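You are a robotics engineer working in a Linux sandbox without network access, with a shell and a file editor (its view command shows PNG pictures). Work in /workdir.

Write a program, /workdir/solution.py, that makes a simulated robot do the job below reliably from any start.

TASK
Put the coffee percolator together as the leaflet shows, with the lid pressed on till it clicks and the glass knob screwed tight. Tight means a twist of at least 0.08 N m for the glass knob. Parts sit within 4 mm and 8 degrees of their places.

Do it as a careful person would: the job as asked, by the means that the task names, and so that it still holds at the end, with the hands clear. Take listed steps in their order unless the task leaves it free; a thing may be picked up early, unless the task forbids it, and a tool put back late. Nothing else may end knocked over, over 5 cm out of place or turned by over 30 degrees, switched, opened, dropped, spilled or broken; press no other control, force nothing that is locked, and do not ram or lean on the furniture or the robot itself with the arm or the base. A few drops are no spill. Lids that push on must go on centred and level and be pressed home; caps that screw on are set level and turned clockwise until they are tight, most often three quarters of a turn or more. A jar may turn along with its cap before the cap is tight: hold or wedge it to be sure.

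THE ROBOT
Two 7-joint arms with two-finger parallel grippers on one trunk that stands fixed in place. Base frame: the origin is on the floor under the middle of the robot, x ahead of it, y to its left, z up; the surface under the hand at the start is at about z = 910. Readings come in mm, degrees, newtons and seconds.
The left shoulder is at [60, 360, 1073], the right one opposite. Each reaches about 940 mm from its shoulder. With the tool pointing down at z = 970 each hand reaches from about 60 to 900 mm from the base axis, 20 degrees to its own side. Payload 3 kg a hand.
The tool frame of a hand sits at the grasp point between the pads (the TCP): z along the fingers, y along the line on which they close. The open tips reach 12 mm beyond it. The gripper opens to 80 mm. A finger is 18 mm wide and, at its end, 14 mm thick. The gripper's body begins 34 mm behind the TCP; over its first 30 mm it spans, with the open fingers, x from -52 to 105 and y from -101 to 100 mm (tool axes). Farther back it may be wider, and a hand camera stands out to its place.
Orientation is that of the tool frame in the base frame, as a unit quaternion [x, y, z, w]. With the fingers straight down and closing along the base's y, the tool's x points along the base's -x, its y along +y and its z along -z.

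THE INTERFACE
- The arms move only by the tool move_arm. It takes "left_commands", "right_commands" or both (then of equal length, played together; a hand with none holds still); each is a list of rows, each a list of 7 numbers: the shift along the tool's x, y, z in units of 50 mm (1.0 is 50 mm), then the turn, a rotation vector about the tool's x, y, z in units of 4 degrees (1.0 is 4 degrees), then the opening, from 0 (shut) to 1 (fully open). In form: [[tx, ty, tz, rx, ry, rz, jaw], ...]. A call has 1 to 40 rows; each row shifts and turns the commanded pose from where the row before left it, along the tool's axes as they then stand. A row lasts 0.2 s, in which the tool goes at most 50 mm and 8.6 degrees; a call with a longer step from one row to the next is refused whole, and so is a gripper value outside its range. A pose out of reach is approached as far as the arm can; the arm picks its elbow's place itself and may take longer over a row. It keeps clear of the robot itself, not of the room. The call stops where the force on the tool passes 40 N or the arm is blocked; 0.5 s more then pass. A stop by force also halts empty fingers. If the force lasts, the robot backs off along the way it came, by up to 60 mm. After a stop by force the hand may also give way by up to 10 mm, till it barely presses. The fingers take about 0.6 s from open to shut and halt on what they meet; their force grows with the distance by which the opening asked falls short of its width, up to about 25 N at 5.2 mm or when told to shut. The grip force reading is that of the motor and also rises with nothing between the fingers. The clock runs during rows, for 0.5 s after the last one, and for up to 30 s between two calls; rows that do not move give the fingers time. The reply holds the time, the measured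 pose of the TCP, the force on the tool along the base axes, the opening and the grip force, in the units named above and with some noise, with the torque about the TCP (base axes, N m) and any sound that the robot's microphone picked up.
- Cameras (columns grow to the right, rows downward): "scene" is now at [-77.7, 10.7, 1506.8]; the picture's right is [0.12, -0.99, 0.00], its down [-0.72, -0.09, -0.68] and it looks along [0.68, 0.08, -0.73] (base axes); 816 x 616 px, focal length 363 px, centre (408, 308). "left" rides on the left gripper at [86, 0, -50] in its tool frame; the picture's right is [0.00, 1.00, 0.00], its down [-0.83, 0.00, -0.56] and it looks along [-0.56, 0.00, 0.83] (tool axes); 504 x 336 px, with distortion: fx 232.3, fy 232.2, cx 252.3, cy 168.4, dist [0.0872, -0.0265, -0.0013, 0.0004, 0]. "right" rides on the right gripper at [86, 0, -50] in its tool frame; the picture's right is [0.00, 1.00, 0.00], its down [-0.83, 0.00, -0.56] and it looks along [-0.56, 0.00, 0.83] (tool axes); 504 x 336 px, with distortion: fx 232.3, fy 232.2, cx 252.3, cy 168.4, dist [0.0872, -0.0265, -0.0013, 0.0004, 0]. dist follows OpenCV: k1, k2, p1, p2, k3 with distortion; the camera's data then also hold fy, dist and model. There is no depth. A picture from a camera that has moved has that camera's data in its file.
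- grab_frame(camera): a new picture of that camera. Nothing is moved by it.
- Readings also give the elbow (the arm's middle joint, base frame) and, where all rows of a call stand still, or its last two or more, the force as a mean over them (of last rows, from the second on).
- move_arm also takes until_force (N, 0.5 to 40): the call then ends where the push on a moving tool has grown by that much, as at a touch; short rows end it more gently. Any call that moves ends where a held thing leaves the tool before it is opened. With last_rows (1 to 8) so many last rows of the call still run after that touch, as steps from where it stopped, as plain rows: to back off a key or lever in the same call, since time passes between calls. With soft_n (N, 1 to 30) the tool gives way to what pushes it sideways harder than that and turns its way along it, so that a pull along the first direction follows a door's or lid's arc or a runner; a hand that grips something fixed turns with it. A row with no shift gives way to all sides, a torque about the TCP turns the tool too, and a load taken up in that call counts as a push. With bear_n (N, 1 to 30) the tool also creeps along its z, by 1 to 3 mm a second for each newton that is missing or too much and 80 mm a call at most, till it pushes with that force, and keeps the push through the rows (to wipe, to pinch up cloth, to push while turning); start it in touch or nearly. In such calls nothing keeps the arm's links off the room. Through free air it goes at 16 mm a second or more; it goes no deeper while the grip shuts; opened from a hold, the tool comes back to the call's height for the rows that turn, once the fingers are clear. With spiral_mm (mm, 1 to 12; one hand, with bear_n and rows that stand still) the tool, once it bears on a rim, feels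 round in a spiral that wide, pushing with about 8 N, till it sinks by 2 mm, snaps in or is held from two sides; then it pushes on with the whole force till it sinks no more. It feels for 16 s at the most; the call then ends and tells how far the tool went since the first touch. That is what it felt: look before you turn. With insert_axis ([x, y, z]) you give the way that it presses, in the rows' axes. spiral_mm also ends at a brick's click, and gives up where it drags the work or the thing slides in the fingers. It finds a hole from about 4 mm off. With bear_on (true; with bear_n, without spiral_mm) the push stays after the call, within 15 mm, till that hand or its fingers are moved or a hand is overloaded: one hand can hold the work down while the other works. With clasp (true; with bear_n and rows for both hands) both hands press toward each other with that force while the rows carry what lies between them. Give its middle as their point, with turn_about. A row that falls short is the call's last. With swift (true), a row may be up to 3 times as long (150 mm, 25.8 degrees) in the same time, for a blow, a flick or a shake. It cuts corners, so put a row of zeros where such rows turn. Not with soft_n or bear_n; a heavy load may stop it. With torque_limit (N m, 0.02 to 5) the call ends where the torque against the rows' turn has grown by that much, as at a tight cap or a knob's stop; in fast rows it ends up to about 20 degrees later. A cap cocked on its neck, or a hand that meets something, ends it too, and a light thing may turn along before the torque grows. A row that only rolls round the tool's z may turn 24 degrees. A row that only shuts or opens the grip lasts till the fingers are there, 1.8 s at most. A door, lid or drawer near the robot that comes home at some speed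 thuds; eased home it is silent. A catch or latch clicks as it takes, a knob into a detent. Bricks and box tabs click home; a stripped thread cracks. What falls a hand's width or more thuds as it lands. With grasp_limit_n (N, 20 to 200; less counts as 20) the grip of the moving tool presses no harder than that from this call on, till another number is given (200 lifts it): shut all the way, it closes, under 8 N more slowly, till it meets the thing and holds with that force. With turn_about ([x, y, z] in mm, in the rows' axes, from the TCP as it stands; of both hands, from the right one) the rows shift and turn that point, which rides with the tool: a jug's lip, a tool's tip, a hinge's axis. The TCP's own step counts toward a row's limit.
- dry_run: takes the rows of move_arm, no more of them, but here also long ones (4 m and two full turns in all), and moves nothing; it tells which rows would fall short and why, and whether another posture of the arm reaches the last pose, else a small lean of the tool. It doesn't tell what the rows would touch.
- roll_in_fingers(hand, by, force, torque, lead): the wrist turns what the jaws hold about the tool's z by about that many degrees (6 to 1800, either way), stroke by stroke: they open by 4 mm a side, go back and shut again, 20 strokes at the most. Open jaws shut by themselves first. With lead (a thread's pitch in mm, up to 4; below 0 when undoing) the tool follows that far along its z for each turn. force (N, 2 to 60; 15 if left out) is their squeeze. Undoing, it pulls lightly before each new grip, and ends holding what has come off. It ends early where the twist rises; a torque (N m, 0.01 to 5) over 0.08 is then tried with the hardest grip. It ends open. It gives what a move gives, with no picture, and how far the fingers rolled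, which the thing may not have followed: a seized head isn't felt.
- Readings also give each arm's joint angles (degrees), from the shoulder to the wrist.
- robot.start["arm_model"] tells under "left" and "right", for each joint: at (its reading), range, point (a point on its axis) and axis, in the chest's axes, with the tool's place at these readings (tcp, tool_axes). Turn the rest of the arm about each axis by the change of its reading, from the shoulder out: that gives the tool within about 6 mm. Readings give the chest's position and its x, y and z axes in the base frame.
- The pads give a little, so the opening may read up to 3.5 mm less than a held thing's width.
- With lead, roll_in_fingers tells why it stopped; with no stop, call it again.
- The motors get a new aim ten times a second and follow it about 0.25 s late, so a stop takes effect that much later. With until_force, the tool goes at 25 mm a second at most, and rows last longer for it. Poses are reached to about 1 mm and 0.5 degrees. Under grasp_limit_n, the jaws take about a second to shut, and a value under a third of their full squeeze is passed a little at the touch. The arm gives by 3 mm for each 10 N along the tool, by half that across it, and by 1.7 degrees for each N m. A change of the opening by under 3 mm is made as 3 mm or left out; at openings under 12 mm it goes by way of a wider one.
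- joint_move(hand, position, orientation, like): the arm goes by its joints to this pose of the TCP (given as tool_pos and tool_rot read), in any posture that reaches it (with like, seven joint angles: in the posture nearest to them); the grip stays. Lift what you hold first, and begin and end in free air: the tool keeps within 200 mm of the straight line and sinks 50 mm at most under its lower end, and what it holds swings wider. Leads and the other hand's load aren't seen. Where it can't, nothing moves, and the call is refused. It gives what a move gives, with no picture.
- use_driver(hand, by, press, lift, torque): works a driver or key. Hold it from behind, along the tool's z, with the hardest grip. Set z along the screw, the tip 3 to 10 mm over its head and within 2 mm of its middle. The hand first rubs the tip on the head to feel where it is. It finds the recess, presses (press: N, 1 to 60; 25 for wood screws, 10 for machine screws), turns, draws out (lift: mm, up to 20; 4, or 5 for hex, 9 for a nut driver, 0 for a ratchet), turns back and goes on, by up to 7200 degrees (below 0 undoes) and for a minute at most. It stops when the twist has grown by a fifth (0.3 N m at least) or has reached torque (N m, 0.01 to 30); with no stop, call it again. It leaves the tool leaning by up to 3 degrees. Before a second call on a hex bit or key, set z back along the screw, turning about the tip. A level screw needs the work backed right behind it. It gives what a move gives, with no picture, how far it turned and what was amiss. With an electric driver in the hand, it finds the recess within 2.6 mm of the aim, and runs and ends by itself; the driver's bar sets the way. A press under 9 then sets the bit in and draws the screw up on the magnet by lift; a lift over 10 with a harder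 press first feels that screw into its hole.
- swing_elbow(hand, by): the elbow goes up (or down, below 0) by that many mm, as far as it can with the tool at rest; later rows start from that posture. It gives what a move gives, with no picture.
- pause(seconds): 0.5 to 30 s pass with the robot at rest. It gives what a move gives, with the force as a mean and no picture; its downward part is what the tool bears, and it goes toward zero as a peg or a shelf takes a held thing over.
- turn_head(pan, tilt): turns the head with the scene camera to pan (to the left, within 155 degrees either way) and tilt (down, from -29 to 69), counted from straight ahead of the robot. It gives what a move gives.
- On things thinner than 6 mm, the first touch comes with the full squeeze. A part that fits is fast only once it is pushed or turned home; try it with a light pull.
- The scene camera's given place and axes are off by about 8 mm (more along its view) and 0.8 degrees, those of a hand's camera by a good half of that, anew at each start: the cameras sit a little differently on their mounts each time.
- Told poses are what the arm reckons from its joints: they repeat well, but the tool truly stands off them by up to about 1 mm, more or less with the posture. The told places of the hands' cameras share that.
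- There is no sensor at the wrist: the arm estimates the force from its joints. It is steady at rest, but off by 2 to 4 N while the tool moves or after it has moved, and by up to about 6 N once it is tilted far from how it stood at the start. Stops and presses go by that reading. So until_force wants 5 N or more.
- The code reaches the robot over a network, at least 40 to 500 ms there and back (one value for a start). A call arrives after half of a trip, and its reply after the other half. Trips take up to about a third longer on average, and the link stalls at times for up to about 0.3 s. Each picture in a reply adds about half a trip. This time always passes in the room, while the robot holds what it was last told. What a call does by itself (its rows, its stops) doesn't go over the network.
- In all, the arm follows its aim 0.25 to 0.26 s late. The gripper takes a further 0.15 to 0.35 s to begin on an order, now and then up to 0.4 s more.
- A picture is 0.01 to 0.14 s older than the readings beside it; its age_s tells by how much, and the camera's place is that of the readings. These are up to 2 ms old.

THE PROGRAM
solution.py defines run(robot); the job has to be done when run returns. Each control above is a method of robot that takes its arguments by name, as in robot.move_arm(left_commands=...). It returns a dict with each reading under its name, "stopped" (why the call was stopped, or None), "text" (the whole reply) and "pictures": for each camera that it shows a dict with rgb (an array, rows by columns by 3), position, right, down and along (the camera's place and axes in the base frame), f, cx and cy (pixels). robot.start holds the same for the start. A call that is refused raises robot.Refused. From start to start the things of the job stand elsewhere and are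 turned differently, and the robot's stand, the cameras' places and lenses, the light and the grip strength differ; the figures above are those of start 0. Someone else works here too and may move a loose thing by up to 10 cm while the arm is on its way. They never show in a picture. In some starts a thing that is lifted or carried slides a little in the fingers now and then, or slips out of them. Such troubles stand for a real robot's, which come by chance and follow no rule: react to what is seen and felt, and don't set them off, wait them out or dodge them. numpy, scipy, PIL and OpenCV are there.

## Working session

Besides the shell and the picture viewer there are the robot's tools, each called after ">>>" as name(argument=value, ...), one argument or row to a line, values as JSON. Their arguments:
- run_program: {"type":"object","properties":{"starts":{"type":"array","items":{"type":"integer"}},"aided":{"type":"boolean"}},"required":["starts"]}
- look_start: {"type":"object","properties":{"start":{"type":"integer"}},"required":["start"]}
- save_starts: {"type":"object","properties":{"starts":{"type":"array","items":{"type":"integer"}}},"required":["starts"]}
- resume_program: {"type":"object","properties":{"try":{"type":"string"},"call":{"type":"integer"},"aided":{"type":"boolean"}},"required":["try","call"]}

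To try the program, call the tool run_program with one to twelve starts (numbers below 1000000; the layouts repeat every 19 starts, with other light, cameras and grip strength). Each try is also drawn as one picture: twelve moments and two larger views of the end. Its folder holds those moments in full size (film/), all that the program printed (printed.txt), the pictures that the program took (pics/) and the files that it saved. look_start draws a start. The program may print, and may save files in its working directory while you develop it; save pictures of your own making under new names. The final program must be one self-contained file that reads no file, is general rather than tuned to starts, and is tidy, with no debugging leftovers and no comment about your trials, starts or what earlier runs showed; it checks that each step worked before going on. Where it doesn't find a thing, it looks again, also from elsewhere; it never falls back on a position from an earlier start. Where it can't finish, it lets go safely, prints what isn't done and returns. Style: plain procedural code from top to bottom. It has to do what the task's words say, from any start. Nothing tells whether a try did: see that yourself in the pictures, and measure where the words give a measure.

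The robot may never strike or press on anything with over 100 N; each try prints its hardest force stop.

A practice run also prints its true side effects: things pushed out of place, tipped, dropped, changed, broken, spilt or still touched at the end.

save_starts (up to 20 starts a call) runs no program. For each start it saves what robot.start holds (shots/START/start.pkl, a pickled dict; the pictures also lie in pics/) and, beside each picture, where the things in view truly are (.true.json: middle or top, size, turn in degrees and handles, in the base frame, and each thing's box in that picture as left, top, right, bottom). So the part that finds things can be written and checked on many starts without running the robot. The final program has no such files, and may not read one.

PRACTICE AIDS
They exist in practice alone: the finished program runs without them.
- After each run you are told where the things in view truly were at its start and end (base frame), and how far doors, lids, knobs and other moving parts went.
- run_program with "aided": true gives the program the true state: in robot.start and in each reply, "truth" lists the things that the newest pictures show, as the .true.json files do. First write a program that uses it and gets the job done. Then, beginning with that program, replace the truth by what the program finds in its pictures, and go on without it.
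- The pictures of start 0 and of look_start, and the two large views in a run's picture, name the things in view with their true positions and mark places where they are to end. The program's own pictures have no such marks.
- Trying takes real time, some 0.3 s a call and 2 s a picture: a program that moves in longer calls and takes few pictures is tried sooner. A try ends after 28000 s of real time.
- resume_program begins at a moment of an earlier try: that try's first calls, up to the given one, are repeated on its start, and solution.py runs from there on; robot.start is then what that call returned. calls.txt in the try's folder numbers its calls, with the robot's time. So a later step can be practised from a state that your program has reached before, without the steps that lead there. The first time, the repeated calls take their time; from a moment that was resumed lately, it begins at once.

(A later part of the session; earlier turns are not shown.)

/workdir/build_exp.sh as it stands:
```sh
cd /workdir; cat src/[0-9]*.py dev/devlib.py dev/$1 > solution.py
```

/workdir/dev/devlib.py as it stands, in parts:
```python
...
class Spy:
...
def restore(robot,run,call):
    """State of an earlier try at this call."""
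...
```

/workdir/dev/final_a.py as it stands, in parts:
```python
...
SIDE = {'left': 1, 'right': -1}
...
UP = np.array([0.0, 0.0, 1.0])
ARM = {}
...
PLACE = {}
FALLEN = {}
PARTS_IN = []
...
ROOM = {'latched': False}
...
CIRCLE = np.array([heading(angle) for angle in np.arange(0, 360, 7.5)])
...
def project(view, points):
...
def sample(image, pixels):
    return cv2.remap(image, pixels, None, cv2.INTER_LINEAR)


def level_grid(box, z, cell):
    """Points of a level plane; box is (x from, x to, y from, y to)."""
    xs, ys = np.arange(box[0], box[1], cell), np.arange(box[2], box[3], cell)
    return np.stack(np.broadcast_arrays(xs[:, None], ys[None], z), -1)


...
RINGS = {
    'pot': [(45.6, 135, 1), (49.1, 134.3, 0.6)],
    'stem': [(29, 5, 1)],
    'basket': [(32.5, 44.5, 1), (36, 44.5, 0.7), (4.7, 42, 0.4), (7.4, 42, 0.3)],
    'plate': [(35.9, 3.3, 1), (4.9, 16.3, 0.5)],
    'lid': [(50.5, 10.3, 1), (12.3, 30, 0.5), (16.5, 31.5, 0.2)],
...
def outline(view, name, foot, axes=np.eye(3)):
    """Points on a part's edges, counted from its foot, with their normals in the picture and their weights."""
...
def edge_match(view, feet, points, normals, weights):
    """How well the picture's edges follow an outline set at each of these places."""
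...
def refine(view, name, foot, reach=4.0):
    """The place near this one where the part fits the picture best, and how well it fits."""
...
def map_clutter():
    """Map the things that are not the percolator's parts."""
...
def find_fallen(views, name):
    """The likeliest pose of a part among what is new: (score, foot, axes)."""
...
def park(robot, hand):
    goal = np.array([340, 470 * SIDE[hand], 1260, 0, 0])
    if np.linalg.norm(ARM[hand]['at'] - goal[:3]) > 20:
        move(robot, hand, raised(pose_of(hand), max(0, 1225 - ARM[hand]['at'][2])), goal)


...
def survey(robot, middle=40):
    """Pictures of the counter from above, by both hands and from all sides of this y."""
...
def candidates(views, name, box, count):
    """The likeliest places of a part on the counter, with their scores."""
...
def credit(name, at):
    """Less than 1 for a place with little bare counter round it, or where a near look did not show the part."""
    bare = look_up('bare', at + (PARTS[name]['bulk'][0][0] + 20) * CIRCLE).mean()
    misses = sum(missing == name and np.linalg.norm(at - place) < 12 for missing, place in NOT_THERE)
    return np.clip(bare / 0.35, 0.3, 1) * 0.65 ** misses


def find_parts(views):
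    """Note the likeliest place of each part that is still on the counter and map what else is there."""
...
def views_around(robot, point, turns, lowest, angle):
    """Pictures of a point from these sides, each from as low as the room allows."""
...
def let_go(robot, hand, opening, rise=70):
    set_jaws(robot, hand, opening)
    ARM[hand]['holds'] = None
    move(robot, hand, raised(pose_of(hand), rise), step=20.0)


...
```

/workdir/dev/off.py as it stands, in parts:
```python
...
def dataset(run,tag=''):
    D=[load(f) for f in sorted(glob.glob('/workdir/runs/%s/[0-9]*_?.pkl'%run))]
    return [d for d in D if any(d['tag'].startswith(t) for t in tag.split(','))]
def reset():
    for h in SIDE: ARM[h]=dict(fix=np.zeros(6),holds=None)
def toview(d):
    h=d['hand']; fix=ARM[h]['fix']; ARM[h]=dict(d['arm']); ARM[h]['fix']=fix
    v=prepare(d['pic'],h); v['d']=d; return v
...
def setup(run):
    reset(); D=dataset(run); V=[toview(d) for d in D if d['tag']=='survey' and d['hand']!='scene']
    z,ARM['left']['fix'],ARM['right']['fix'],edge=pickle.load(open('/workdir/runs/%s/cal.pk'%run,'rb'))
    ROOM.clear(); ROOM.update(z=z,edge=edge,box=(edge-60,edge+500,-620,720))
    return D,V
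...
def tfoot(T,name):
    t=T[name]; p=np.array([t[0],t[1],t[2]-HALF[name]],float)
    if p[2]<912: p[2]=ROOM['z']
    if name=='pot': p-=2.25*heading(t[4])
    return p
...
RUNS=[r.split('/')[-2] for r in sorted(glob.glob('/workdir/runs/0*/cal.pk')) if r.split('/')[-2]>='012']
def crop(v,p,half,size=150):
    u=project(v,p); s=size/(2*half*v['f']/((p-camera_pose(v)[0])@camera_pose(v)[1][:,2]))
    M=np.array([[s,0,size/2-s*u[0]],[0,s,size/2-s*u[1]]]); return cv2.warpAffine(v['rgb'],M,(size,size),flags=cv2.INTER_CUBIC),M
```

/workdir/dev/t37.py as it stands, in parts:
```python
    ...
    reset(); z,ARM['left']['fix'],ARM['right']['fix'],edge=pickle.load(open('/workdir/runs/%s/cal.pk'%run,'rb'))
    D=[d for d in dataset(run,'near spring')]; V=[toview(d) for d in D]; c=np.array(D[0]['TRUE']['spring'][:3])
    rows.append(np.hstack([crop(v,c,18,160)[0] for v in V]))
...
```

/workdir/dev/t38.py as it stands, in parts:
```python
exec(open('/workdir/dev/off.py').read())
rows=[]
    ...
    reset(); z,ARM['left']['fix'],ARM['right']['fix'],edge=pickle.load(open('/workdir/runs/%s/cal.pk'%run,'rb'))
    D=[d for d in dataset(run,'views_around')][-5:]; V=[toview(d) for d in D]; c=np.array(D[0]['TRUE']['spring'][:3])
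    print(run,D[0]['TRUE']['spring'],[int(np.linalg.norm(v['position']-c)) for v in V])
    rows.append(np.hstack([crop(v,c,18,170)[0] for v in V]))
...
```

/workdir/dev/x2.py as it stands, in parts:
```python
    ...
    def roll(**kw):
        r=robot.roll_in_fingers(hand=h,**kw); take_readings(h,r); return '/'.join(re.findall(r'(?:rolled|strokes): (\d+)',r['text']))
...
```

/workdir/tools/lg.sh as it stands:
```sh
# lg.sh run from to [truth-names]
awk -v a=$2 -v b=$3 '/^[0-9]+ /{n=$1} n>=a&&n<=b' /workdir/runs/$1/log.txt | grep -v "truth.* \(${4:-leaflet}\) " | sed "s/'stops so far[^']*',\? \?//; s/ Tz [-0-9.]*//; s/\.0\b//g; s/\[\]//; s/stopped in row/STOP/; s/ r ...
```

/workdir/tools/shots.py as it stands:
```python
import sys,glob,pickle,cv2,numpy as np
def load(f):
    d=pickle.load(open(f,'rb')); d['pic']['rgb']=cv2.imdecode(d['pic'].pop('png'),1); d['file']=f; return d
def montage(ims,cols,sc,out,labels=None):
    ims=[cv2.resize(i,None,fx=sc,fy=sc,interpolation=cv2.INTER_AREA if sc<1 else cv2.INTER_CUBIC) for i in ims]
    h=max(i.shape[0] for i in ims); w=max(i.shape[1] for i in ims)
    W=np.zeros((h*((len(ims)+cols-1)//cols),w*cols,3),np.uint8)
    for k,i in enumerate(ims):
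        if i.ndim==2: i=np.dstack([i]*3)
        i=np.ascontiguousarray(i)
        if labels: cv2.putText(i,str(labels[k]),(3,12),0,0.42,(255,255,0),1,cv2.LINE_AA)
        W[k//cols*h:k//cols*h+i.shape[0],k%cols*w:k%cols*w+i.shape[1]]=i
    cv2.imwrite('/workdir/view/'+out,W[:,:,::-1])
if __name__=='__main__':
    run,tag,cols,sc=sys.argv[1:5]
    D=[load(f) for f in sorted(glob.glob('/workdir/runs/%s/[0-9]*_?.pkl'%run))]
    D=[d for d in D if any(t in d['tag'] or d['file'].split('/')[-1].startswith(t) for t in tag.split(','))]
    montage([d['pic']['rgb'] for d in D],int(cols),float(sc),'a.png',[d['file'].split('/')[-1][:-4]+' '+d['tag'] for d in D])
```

```bash
cd /workdir && cat > dev/t39.py <<'E'
exec(open('/workdir/dev/off.py').read())
def coil_match(view,feet,axes,foot):
    pts=np.array([6*CIRCLE[::2]+h*UP for h in (2,5,8,11,14)])@axes.T
    pix=project(view,foot+pts); n=(np.roll(pix,1,1)-np.roll(pix,-1,1))[...,::-1]*[1,-1]; n/=np.linalg.norm(n,axis=-1,keepdims=True)+1e-6
    facing=np.tile((CIRCLE[::2]@axes.T)@(view['position']-foot)>0,5)
    return edge_match(view,feet,pts.reshape(-1,3)[facing],n.reshape(-1,2)[facing],np.ones(facing.sum())/facing.sum())
def fit(V,c,mode):
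    res=[]
    for ang in [None]+list(range(0,180,10)):
        axes=np.eye(3) if ang is None else Rotation.from_euler('ZY',[ang,90],degrees=True).as_matrix()
        foot=np.r_[c[:2],ROOM['z']]+(0 if ang is None else 7*UP-8*axes[:,2])
        feet=foot+level_grid((-6,6.1)*2,0,1.0).reshape(-1,3)
        h=np.mean([edge_match(v,feet,*outline(v,'spring',foot,axes)) for v in V],0)
        k=np.mean([coil_match(v,feet,axes,foot) for v in V],0)
        s=h+mode*k
        res.append((s.max(),ang,(feet[s.argmax()]-foot)[:2]))
    return res
for run,tag in [('039_start%d'%s,'views_around') for s in (113,114,117,119,121)]+[('038_start%d'%s,'near spring') for s in (115,117,112,116,119)]:
    reset(); z,ARM['left']['fix'],ARM['right']['fix'],edge=pickle.load(open('/workdir/runs/%s/cal.pk'%run,'rb')); ROOM['z']=z
    D=[d for d in dataset(run,tag)][-5:]; V=[toview(d) for d in D]; T=D[-1]['TRUE']['spring']; c=np.array(T[:3])
    for mode in (0,1):
        r=fit(V,c,mode); b=max(r[1:],key=lambda x:x[0])
        print(run,T[3:],mode,'stand %.2f'%r[0][0],'lie %.2f'%b[0],b[1],b[2],np.array([x[0] for x in r[1::2]]))
E
python dev/t39.py
```

```text
039_start113 [90, 133.0] 0 stand 0.13 lie 0.23 40 [-1.  0.] [0.12 0.15 0.23 0.14 0.1  0.1  0.11 0.1  0.09]
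039_start113 [90, 133.0] 1 stand 0.18 lie 0.29 40 [-1.  0.] [0.19 0.19 0.29 0.18 0.13 0.12 0.16 0.14 0.13]
039_start114 [90, 100.0] 0 stand 0.14 lie 0.25 10 [ 0. -1.] [0.2  0.21 0.11 0.09 0.11 0.14 0.13 0.1  0.11]
039_start114 [90, 100.0] 1 stand 0.18 lie 0.33 10 [-2. -1.] [0.29 0.3  0.18 0.11 0.14 0.15 0.15 0.12 0.16]
039_start117 [90, -74.0] 0 stand 0.11 lie 0.15 20 [0. 0.] [0.12 0.15 0.11 0.09 0.09 0.11 0.1  0.09 0.11]
039_start117 [90, -74.0] 1 stand 0.18 lie 0.22 20 [1. 1.] [0.18 0.22 0.17 0.14 0.12 0.12 0.12 0.11 0.13]
039_start119 [90, 63.0] 0 stand 0.11 lie 0.17 150 [-1.  1.] [0.11 0.09 0.11 0.12 0.11 0.09 0.09 0.14 0.15]
039_start119 [90, 63.0] 1 stand 0.13 lie 0.27 150 [0. 0.] [0.16 0.1  0.13 0.13 0.11 0.11 0.15 0.24 0.24]
039_start121 [0, 65.0] 0 stand 0.31 lie 0.22 90 [0. 0.] [0.15 0.15 0.16 0.16 0.19 0.22 0.2  0.16 0.15]
039_start121 [0, 65.0] 1 stand 0.42 lie 0.27 100 [0. 0.] [0.23 0.23 0.23 0.22 0.25 0.27 0.24 0.21 0.19]
038_start115 [90, 35.0] 0 stand 0.12 lie 0.18 130 [-1.  1.] [0.12 0.1  0.12 0.1  0.09 0.13 0.17 0.15 0.11]
038_start115 [90, 35.0] 1 stand 0.17 lie 0.23 130 [0. 0.] [0.13 0.12 0.15 0.11 0.11 0.17 0.21 0.19 0.14]
038_start117 [90, 116.0] 0 stand 0.11 lie 0.14 30 [-1. -1.] [0.12 0.13 0.13 0.11 0.1  0.09 0.08 0.09 0.12]
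038_start117 [90, 116.0] 1 stand 0.17 lie 0.16 20 [-2.  0.] [0.14 0.16 0.14 0.11 0.11 0.12 0.14 0.15 0.15]
038_start112 [0, -143.0] 0 stand 0.21 lie 0.14 80 [2. 0.] [0.1  0.11 0.11 0.14 0.14 0.13 0.12 0.12 0.12]
038_start112 [0, -143.0] 1 stand 0.29 lie 0.19 150 [-2.  0.] [0.13 0.12 0.13 0.17 0.18 0.16 0.15 0.17 0.18]
038_start116 [0, 87.0] 0 stand 0.24 lie 0.15 80 [1. 1.] [0.11 0.12 0.14 0.14 0.15 0.14 0.13 0.11 0.12]
038_start116 [0, 87.0] 1 stand 0.31 lie 0.19 40 [2. 0.] [0.17 0.18 0.19 0.15 0.17 0.16 0.16 0.15 0.18]
038_start119 [0, -161.0] 0 stand 0.26 lie 0.15 120 [0. 0.] [0.12 0.12 0.14 0.15 0.14 0.15 0.15 0.14 0.13]
038_start119 [0, -161.0] 1 stand 0.36 lie 0.18 140 [-1. -1.] [0.15 0.15 0.16 0.16 0.18 0.17 0.17 0.18 0.16]
```

```bash
cd /workdir && W=170 sh tools/lg.sh 037_start111 100 112; grep -n "fallen\|found\|grasp basket" runs/037_start111/log.txt | cut -c1-250; cat dev/x6.py
```

```text
100 l [728.5, 224.9, 980.4] y63 t0.1 F [0.8, -3.6, 0.6] w 24.8 t 248.6  
101 l [728.5, 225, 949.9] y63 t0.1 F [1, -2.5, -0.5] w 24.8 t 251 {'until_force': 8} 
102 l [728.4, 224.9, 950.3] y64 t0.1 F [1, -2, 0] w 13.9 t 252.6  
103 l [728.2, 224.8, 975.3] y64 t0.1 F [0, -2.8, -1.5] w 13.9 t 254.2  
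104 l [702.5, 170.4, 1134] y14 t0.1 F [0.3, -1.8, -1.3] w 0 t 257.6  ['heard: thud', 'STOP 13 (left hand): the held thing left the tool; the commanded pose is now the mea
LOST basket
105 l [702.3, 170, 1134] y14 t0.1 F [0.3, -1.5, -1.3] w 60.1 t 259.6  
106 l [702, 170.5, 1204] y14 t0.1 F [0.9, -3.3, 0] w 60.1 t 261.4  
107 l [339.6, 469.7, 1260] y0 t0.1 F [0.5, -1.7, 0.4] w 60.1 t 265.4  
108 l [339.8, 469.7, 1260] y0 t-0 F [0.4, -1.5, 0.4] w 79.9 t 267.1  
109 l [580, 169.6, 1219] y-90 t-15 F [-1, -1.3, -0.4] w 79.9 t 271.1  
110 shot 110_l survey 
   truth 110_l basket [630, 314, 946, 90, -35] [908, 984]
111 l [738.2, 440, 1219.7] y-100 t-19.8 F [-0.7, -1.9, -0.3] w 79.9 t 274.6  
112 shot 112_l survey 
44:found 188 {'pot': ([718.0, -42.0], 0.86), 'lid': ([736.0, -382.0], 0.8), 'basket': ([728.0, 224.0], 0.76), 'plate': ([706.0, -203.0], 0.74), 'stem': ([676.0, 94.0], 0.69), 'knob': ([738.0, -287.0], 0.98), 'spring': ([834.0, 72.0], 0.62)}
135:grasp basket 8 left [727.5 224.5 950.4  63.5   0. ] True
186:found 184 {'pot': ([652.0, -56.0], 0.89), 'lid': ([736.0, -382.0], 0.78), 'basket': ([698.0, -204.0], 0.18), 'plate': ([892.0, -194.0], 0.24), 'knob': ([736.0, -287.0], 1.0)}
187:fallen basket [42.1 42.1 42.6 42.6 38.3 42.1 30.2 42.6] [ 627.6  312.9  910.8 -127.6   88.4]
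189:grasp basket 54 left [629.6 315.5 949.1  52.4  28. ] False
192:142 shot 142_l pick_fallen basket 
231:found 184 {'pot': ([652.0, -56.0], 0.9), 'lid': ([735.0, -382.0], 0.76), 'basket': ([698.0, -204.0], 0.18), 'plate': ([892.0, -194.0], 0.24), 'knob': ([736.0, -287.0], 1.0)}
232:fallen basket [30.6 40.2 40.2 37.3 40.2 29.6 37.3 40.2] [622.1 324.9 915.   54.8  89.7]
234:grasp basket 353 left [620.2 322.2 953.9  54.8  -4. ] False
267:found 184 {'pot': ([652.0, -56.0], 0.9), 'lid': ([736.0, -382.0], 0.75), 'basket': ([698.0, -204.0], 0.18), 'plate': ([894.0, -194.0], 0.23), 'knob': ([736.0, -287.0], 1.0)}
268:fallen basket [30.6 31.4 37.4 37.4 37.4 40.1 40.1 40.1] [622.2 325.1 915.5  54.6  89.3]
270:grasp basket 348 left [620.3 322.4 954.2  54.6  -4. ] False
def run(robot):
    robot=Spy(robot); y=robot.start['left_tool_pos'][1]
    restore(robot,*{219:('026_start103',79),346:('027_start108',45),308:('027_start109',44)}[[k for k in (219,346,308) if abs(y-k)<2][0]])
    try:
        let_go(robot,'left',60); search_counter(robot,'stem'); fit_part(robot,'stem')
    except Unfinished as e: print('Not done',e)
```

```bash
cd /workdir && W=190 sh tools/lg.sh 037_start111 138 150; cat > dev/x9.py <<'E'
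def run(robot):
    robot=Spy(robot)
    restore(robot,'037_start111',104)
    let_go(robot,'left',60)
    views=survey(robot); find_parts(views); score,foot,axes=find_fallen(views,'basket')
    PLACE['basket'],FALLEN['basket']=foot,axes; map_clutter()
    views_around(robot,foot+22*axes[:,2],(-180,-110,-40,30,90),1000,40)
    for hand in SIDE: park(robot,hand)
E
sh build_exp.sh x9.py; grep -n "" runs/037_start111/calls.txt | sed -n 100,108p | cut -c1-150
```

```text
138 shot 138_r survey 
139 r [339.9, -469.9, 1259.4] y-0 t0.1 F [-1.8, 0.1, -1.1] w 79.9 t 333.6  
found 184 {'pot': ([652, -56], 0.89), 'lid': ([736, -382], 0.78), 'basket': ([698, -204], 0.18), 'plate': ([892, -194], 0.24), 'knob': ([736, -287], 1)}
fallen basket [42.1 42.1 42.6 42.6 38.3 42.1 30.2 42.6] [ 627.6  312.9  910.8 -127.6   88.4]
room 88 -32 None
grasp basket 54 left [629.6 315.5 949.1  52.4  28. ] False
140 l [340.1, 470.4, 1259.3] y0 t-0.1 F [-0.6, -3, -0.2] w 79.9 t 358.8  
141 l [629.6, 315.9, 1038.6] y53 t27.9 F [-0.4, -2.7, 0.1] w 79.9 t 363.2  
142 shot 142_l pick_fallen basket 
143 l [629.6, 315, 978.7] y53 t27.9 F [0.5, -1.7, -0.2] w 79.9 t 365.3  
144 l [630.3, 314.6, 953.4] y52 t27.7 F [0.3, 0.3, 0.3] w 79.9 t 367.6 {'until_force': 8} ["STOP 7 (left hand): the force on the tool changed by as much as was asked; the commanded pose now 
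145 l [630.4, 314.5, 953.7] y52 t27.7 F [0.3, 0.2, 0.3] w 79.9 t 368.9  
146 l [629.5, 314.6, 1023.6] y52 t27.7 F [0.4, -1.8, -0.9] w 79.9 t 370.8  
147 l [338.4, 470.2, 1258.6] y-0 t0.3 F [2.1, -1.9, 0.8] w 79.9 t 375  
148 l [338.8, 470, 1258.7] y0 t0.2 F [1.4, -2.2, 0.7] w 79.9 t 376.5  
149 l [579.7, 169.9, 1219.9] y-90 t-15.1 F [-0.4, -1.7, -0.7] w 79.9 t 380.7  
150 shot 150_l survey 
   truth 150_l basket [623, 320, 946, 90, -36] [901, 992]
100:100 248.6 s move_arm
101:101 251.0 s move_arm
102:102 252.6 s move_arm
103:103 254.2 s move_arm
104:104 257.6 s move_arm
105:105 259.6 s move_arm
106:106 261.4 s move_arm
107:107 265.4 s move_arm
108:108 267.1 s move_arm
```

>>> resume_program(
  try="037_start111",
  call=104,
  aided=true,
)

```text
start 111: the program ran to its end; ended at 418 s after 47 calls; force stops 0; side effects: none; picture: runs/041_start111/film.png
truly, at the start (base frame, mm): percolator pot middle [715.0, -42.0, 977.0], turned -171.0 degrees; pump stem middle [676.0, 95.0, 976.0], turned 98.0 degrees; basket spring middle [834.0, 70.0, 918.0], turned -128.0 degrees; coffee basket middle [728.0, 224.0, 933.0], turned -169.0 degrees; spreader plate middle [708.0, -201.0, 918.0], turned 172.0 degrees; percolator lid middle [736.0, -381.0, 925.0], turned 86.0 degrees; glass knob middle [738.0, -286.0, 925.0], turned -95.0 degrees; monday lid of the morning pill organizer middle [895.0, 192.0, 936.0], turned to -0.0 degrees (shut 0.0, open 110.0); tuesday lid of the morning pill organizer middle [895.0, 156.0, 936.0], turned to -0.0 degrees (shut 0.0, open 110.0); sunday lid of the morning pill organizer middle [895.0, 228.0, 936.0], turned to -0.0 degrees (shut 0.0, open 110.0); wednesday lid of the morning pill organizer middle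 [895.0, 120.0, 936.0], turned to -0.0 degrees (shut 0.0, open 110.0); thursday lid of the morning pill organizer middle [895.0, 84.0, 936.0], turned to -0.0 degrees (shut 0.0, open 110.0); morning pill organizer middle [900.0, 120.0, 922.0], turned -90.0 degrees; friday lid of the morning pill organizer middle [895.0, 48.0, 936.0], turned to -0.0 degrees (shut 0.0, open 110.0); saturday lid of the morning pill organizer middle [895.0, 12.0, 936.0], turned to -0.0 degrees (shut 0.0, open 110.0); teaspoon middle [900.0, 401.0, 914.0], turned -80.0 degrees
truly, at the end (base frame, mm): percolator pot middle [650.0, -55.0, 977.0], turned -174.0 degrees; pump stem middle [652.0, -54.0, 980.0], turned 7.0 degrees; coffee basket middle [630.0, 314.0, 946.0], turned -35.0 degrees; spreader plate middle [708.0, -201.0, 918.0], turned 172.0 degrees; percolator lid middle [736.0, -381.0, 925.0], turned 86.0 degrees; glass knob middle [738.0, -286.0, 925.0], turned -95.0 degrees
truly, parts that move: monday lid of the morning pill organizer turns from 0 (shut) to 110 (open) degrees: -0 at the start, -0 to -0 on the way, -0 at the end; tuesday lid of the morning pill organizer turns from 0 (shut) to 110 (open) degrees: -0 at the start, -0 to -0 on the way, -0 at the end; sunday lid of the morning pill organizer turns from 0 (shut) to 110 (open) degrees: -0 at the start, -0 to -0 on the way, -0 at the end; wednesday lid of the morning pill organizer turns from 0 (shut) to 110 (open) degrees: -0 at the start, -0 to -0 on the way, -0 at the end; thursday lid of the morning pill organizer turns from 0 (shut) to 110 (open) degrees: -0 at the start, -0 to -0 on the way, -0 at the end; friday lid of the morning pill organizer turns from 0 (shut) to 110 (open) degrees: -0 at the start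, -0 to -0 on the way, -0 at the end; saturday lid of the morning pill organizer turns from 0 (shut) to 110 (open) degrees: -0 at the start, -0 to -0 on the way, -0 at the end; mixer whisk turns from 0 (shut) to 360 (open) degrees: -0 at the start, -0 to -0 on the way, -0 at the end
```

```bash
cd /workdir; cat > dev/t40.py <<'E'
exec(open('/workdir/dev/off.py').read())
run='041_start111'
reset(); z,ARM['left']['fix'],ARM['right']['fix'],edge=pickle.load(open('/workdir/runs/%s/cal.pk'%run,'rb')); ROOM['z']=z
D=dataset(run,'views_around'); V=[toview(d) for d in D]; c=np.array(D[-1]['TRUE']['basket'][:3]); print(D[-1]['TRUE']['basket'],[int(np.linalg.norm(v['position']-c)) for v in V])
cv2.imwrite('/workdir/dev/out.png',np.hstack([crop(v,c,60,260)[0] for v in V])[...,::-1])
E
python dev/t40.py
```

```text
[630.0, 314.0, 946.0, 90, -35.0] [385, 424, 372, 211, 208]
```

View /workdir/dev/out.png

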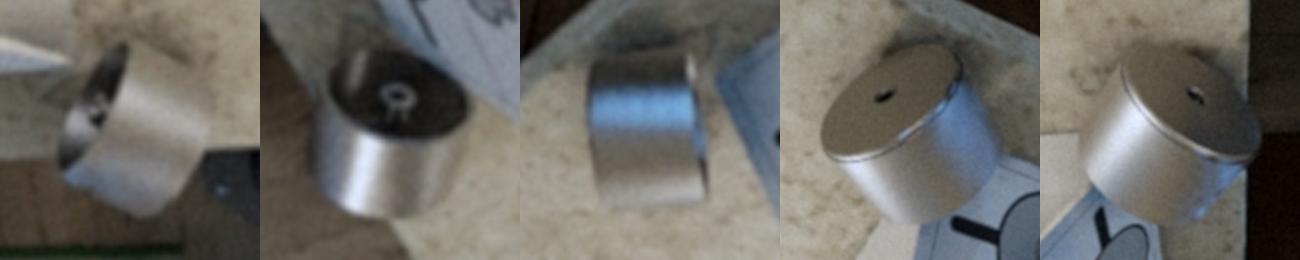

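```bash
cd /workdir && cat > dev/t41.py <<'E'
exec(open('/workdir/dev/off.py').read())
for run in sys.argv[1:]:
    D,V=setup(run); print(run,len(V))
    if len(V)<28: continue
    ROOM['first']=V[:14]; V=V[-14:]; T=V[-1]['d']['TRUE']; PARTS_IN.clear()
    sc=find_parts(V); t=np.array(T['spring'][:3])
    print('  true',T['spring'],'found',PLACE['spring'],round(sc['spring'],2),[(int(np.linalg.norm((a-t)[:2])),round(float(s*credit('spring',a)),2)) for a,s in candidates(V,'spring',(ROOM['edge']-60,ROOM['edge']+460,-560,640),5)])
    print('  knob',T['knob'],PLACE['knob'],round(sc['knob'],2))
E
OMP_NUM_THREADS=1 python dev/t41.py 039_start113 039_start114 039_start117 > /tmp/a.txt 2>&1 & OMP_NUM_THREADS=1 python dev/t41.py 039_start119 038_start115 038_start117 039_start124 > /tmp/b.txt 2>&1; wait; cat /tmp/a.txt /tmp/b.txt
```

```text
039_start113 28
  true [524.0, 241.0, 917.0, 90, 133.0] found [522.5  241.   909.89] 0.7 [(1, 0.7), (322, 0.4), (349, 0.11), (395, 0.11), (380, 0.1)]
  knob [658.0, -110.0, 925.0, 180, 138.0] [ 657.5  -108.5   909.89] 0.78
039_start114 28
  true [558.0, 336.0, 917.0, 90, 100.0] found [559.   334.   909.07] 0.8 [(2, 0.8), (157, 0.37), (432, 0.33), (324, 0.3), (264, 0.31)]
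  knob [596.0, -385.0, 925.0, 180, 32.0] [ 596.5  -387.5   909.07] 0.91
039_start117 28
  true [475.0, 34.0, 917.0, 90, -74.0] found [477.5   38.5  909.88] 0.63 [(5, 0.63), (448, 0.48), (114, 0.34), (323, 0.31), (343, 0.31)]
  knob [566.0, -338.0, 925.0, 180, -49.0] [ 564.5  -341.    909.88] 1.0
039_start119 28
  true [546.0, -291.0, 917.0, 90, 63.0] found [ 547.5  -288.5   909.98] 0.56 [(2, 0.56), (240, 0.42), (230, 0.42), (316, 0.33), (832, 0.31)]
  knob [514.0, -268.0, 925.0, 180, 61.0] [ 511.5  -267.5   909.98] 0.94
038_start115 84
  true [587.0, 164.0, 917.0, 90, 35.0] found [587.   167.5  910.08] 0.68 [(3, 0.68), (442, 0.11), (411, 0.1), (323, 0.31), (446, 0.09)]
  knob [579.0, -119.0, 926.0, 0, 174.0] [ 579.5  -117.5   910.08] 0.75
038_start117 84
  true [520.0, 78.0, 917.0, 90, 116.0] found [522.5   80.5  910.72] 0.45 [(3, 0.45), (382, 0.45), (281, 0.32), (290, 0.3), (404, 0.29)]
  knob [486.0, -337.0, 926.0, 0, -23.0] [ 485.   -336.5   910.72] 0.97
039_start124 28
  true [730.0, -49.0, 918.0, 0, -74.0] found [ 706.   -171.5   909.75] 0.61 [(124, 0.61), (478, 0.41), (522, 0.4), (481, 0.33), (414, 0.32)]
  knob [640.0, 0.0, 925.0, 0, 149.0] [ 659.5  -111.5   909.75] 0.63
```

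```bash
cd /workdir && cat > dev/t42.py <<'E'
exec(open('/workdir/dev/off.py').read())
rows=[[],[]]
for s in (118,119,120,121,122,123,124):
    run='037_start%d'%s
    reset(); z,ARM['left']['fix'],ARM['right']['fix'],edge=pickle.load(open('/workdir/runs/%s/cal.pk'%run,'rb')); ROOM['z']=z
    for k,n in enumerate(('stem','spring')):
        d=dataset(run,'look_at_seat '+n)[-1]; v=toview(d); c=np.r_[d['TRUE']['stem'][:2],972]
        rows[k].append(np.clip(crop(v,c,30,180)[0]*2.0,0,255))
cv2.imwrite('/workdir/dev/out.png',np.vstack([np.hstack(r) for r in rows])[...,::-1])
E
python dev/t42.py
```

```text
[ WARN:0@3.662] global loadsave.cpp:1063 imwrite_ Unsupported depth image for selected encoder is fallbacked to CV_8U.
```

View /workdir/dev/out.png

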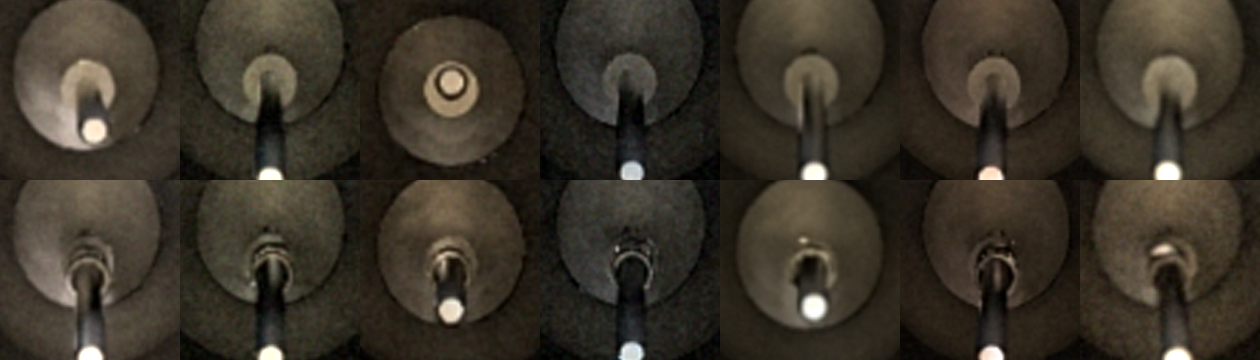

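```bash
cd /workdir && cat > dev/t43.py <<'E'
exec(open('/workdir/dev/off.py').read())
import pickle
out=[]
for run in [r for r in RUNS if r[:3] in ('027','036','037','026','025','024','023')]:
    reset(); z,ARM['left']['fix'],ARM['right']['fix'],edge=pickle.load(open('/workdir/runs/%s/cal.pk'%run,'rb')); ROOM['z']=z
    D=dataset(run,'look_at_seat s')
    for n in ('stem','spring'):
        for d in [d for d in D if d['tag'].endswith(n)][-1:]:
            v=toview(d); p=tfoot(d['TRUE'],'pot'); PLACE['pot']=p; tip,f=refine(v,'tip',p,9.0)
            out.append((run,n,v,p,tip,{h:ARM[h]['fix'].copy() for h in SIDE}))
pickle.dump(out,open('/tmp/coil.pk','wb'))
print(len(out))
E
python dev/t43.py; cat > dev/t44.py <<'E'
exec(open('/workdir/dev/off.py').read())
S=pickle.load(open('/tmp/coil.pk','rb')); reset()
for rings in ([(7,69.5,1)],[(5,69.5,1)],[(7,69.5,1),(5,69.5,1)],[(7,69.5,1),(7,66,1),(7,62,1),(5,69.5,1)],[(9,54,1)]):
    RINGS['coil']=rings; r={'stem':[],'spring':[]}
    for run,n,v,p,tip,fix in S:
        for h in SIDE: ARM[h]['fix']=fix[h]
        r[n].append(refine(v,'coil',(p+tip)/2,2.0)[1])
    print(rings)
    for n in r: print('  ',n,(np.sort(r[n])*100).astype(int))
E
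python dev/t44.py
```

```text
30
[(7, 69.5, 1)]
   stem [ 8  9  9 10 10 10 10 13 15 17 17 21 22 23 24 36]
   spring [11 15 15 15 16 16 18 18 19 19 22 22 23 30]
[(5, 69.5, 1)]
   stem [ 4  7  8  9 10 10 11 13 14 15 15 19 19 19 24 39]
   spring [15 16 16 18 23 25 27 28 28 28 30 32 32 35]
[(7, 69.5, 1), (5, 69.5, 1)]
   stem [ 5  5  6  7  7  8  8  9 10 11 12 15 16 16 17 35]
   spring [11 13 14 15 15 15 15 18 18 22 22 23 25 26]
[(7, 69.5, 1), (7, 66, 1), (7, 62, 1), (5, 69.5, 1)]
   stem [ 6 10 11 11 11 11 11 14 15 15 15 16 19 19 20 34]
   spring [ 9 10 11 13 13 14 14 14 16 19 19 20 23 27]
[(9, 54, 1)]
   stem [27 27 28 28 28 29 32 32 32 33 34 34 34 34 35 49]
   spring [ 9 12 12 13 15 15 15 16 18 18 21 21 23 25]
```

```bash
cd /workdir && sed -i "s/for run in \[r for r in RUNS if r\[:3\] in ('027','036','037','026','025','024','023')\]/for run in RUNS/" dev/t43.py && python dev/t43.py; cat > dev/t44.py <<'E'
exec(open('/workdir/dev/off.py').read())
S=pickle.load(open('/tmp/coil.pk','rb')); reset()
r={'stem':[],'spring':[]}
RINGS['collar']=[(9,54,1)]; RINGS['coil']=[(5.3,69.5,1)]
for run,n,v,p,tip,fix in S:
    for h in SIDE: ARM[h]['fix']=fix[h]
    c=p+0.45*(tip-p); f,a=refine(v,'collar',c,1.5); b=refine(v,'coil',c,1.5)[1]
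    side=CIRCLE[CIRCLE@(v['position']-c)>-0.2*np.hypot(*(v['position']-c)[:2])]
    g=lambda rad,h: sample(v['log'],project(v,(c+rad*side+h*UP)[None]))[0].mean(1)
    sl=lambda rad,h: np.linalg.norm(sample(v['slopes'],project(v,(c+rad*side+h*UP)[None]))[0][:,[0,2]],axis=1)
    r[n].append((a,b,a-b,np.median(g(6.8,54))-np.median(g(12,54)),np.median(sl(6.5,54))/np.median(sl(9,54)),np.median(np.r_[g(6,54),g(7,54),g(8,54)])-np.percentile(np.r_[g(6,54),g(7,54),g(8,54)],15)))
for k in range(6):
    print(k)
    for n in r: print('  ',n,(np.sort(np.array(r[n])[:,k])*100).astype(int))
E
python dev/t44.py
```

```text
33
0
   stem [26 27 27 28 28 28 29 32 32 32 33 33 33 33 34 34 34 35 49]
   spring [ 9 12 12 12 15 15 15 16 18 18 21 21 23 25]
1
   stem [ 4  6  7  7  8  9  9  9  9  9 11 14 15 16 17 17 18 22 42]
   spring [15 16 18 20 23 24 27 28 28 30 30 31 32 34]
2
   stem [ 7  9 10 15 15 17 17 17 18 18 19 19 20 20 23 25 25 26 28]
   spring [-19 -17 -17 -12  -9  -9  -8  -8  -7  -6  -5  -4   0   4]
3
   stem [48 49 50 51 53 53 54 54 54 55 55 59 60 60 62 63 65 68 68]
   spring [-11   2   5   5  10  13  14  14  16  17  18  20  21  24]
4
   stem [ 7  8  9  9 10 11 11 12 12 13 14 14 15 15 15 16 20 27 35]
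   spring [ 63  67  93 113 115 133 134 154 176 182 210 216 223 339]
5
   stem [ 2  3  3  3  3  4  4  4  4  4  4  5  5  5  6  6  6  7 18]
   spring [ 9 13 15 15 16 17 22 23 27 28 28 29 34 37]
```

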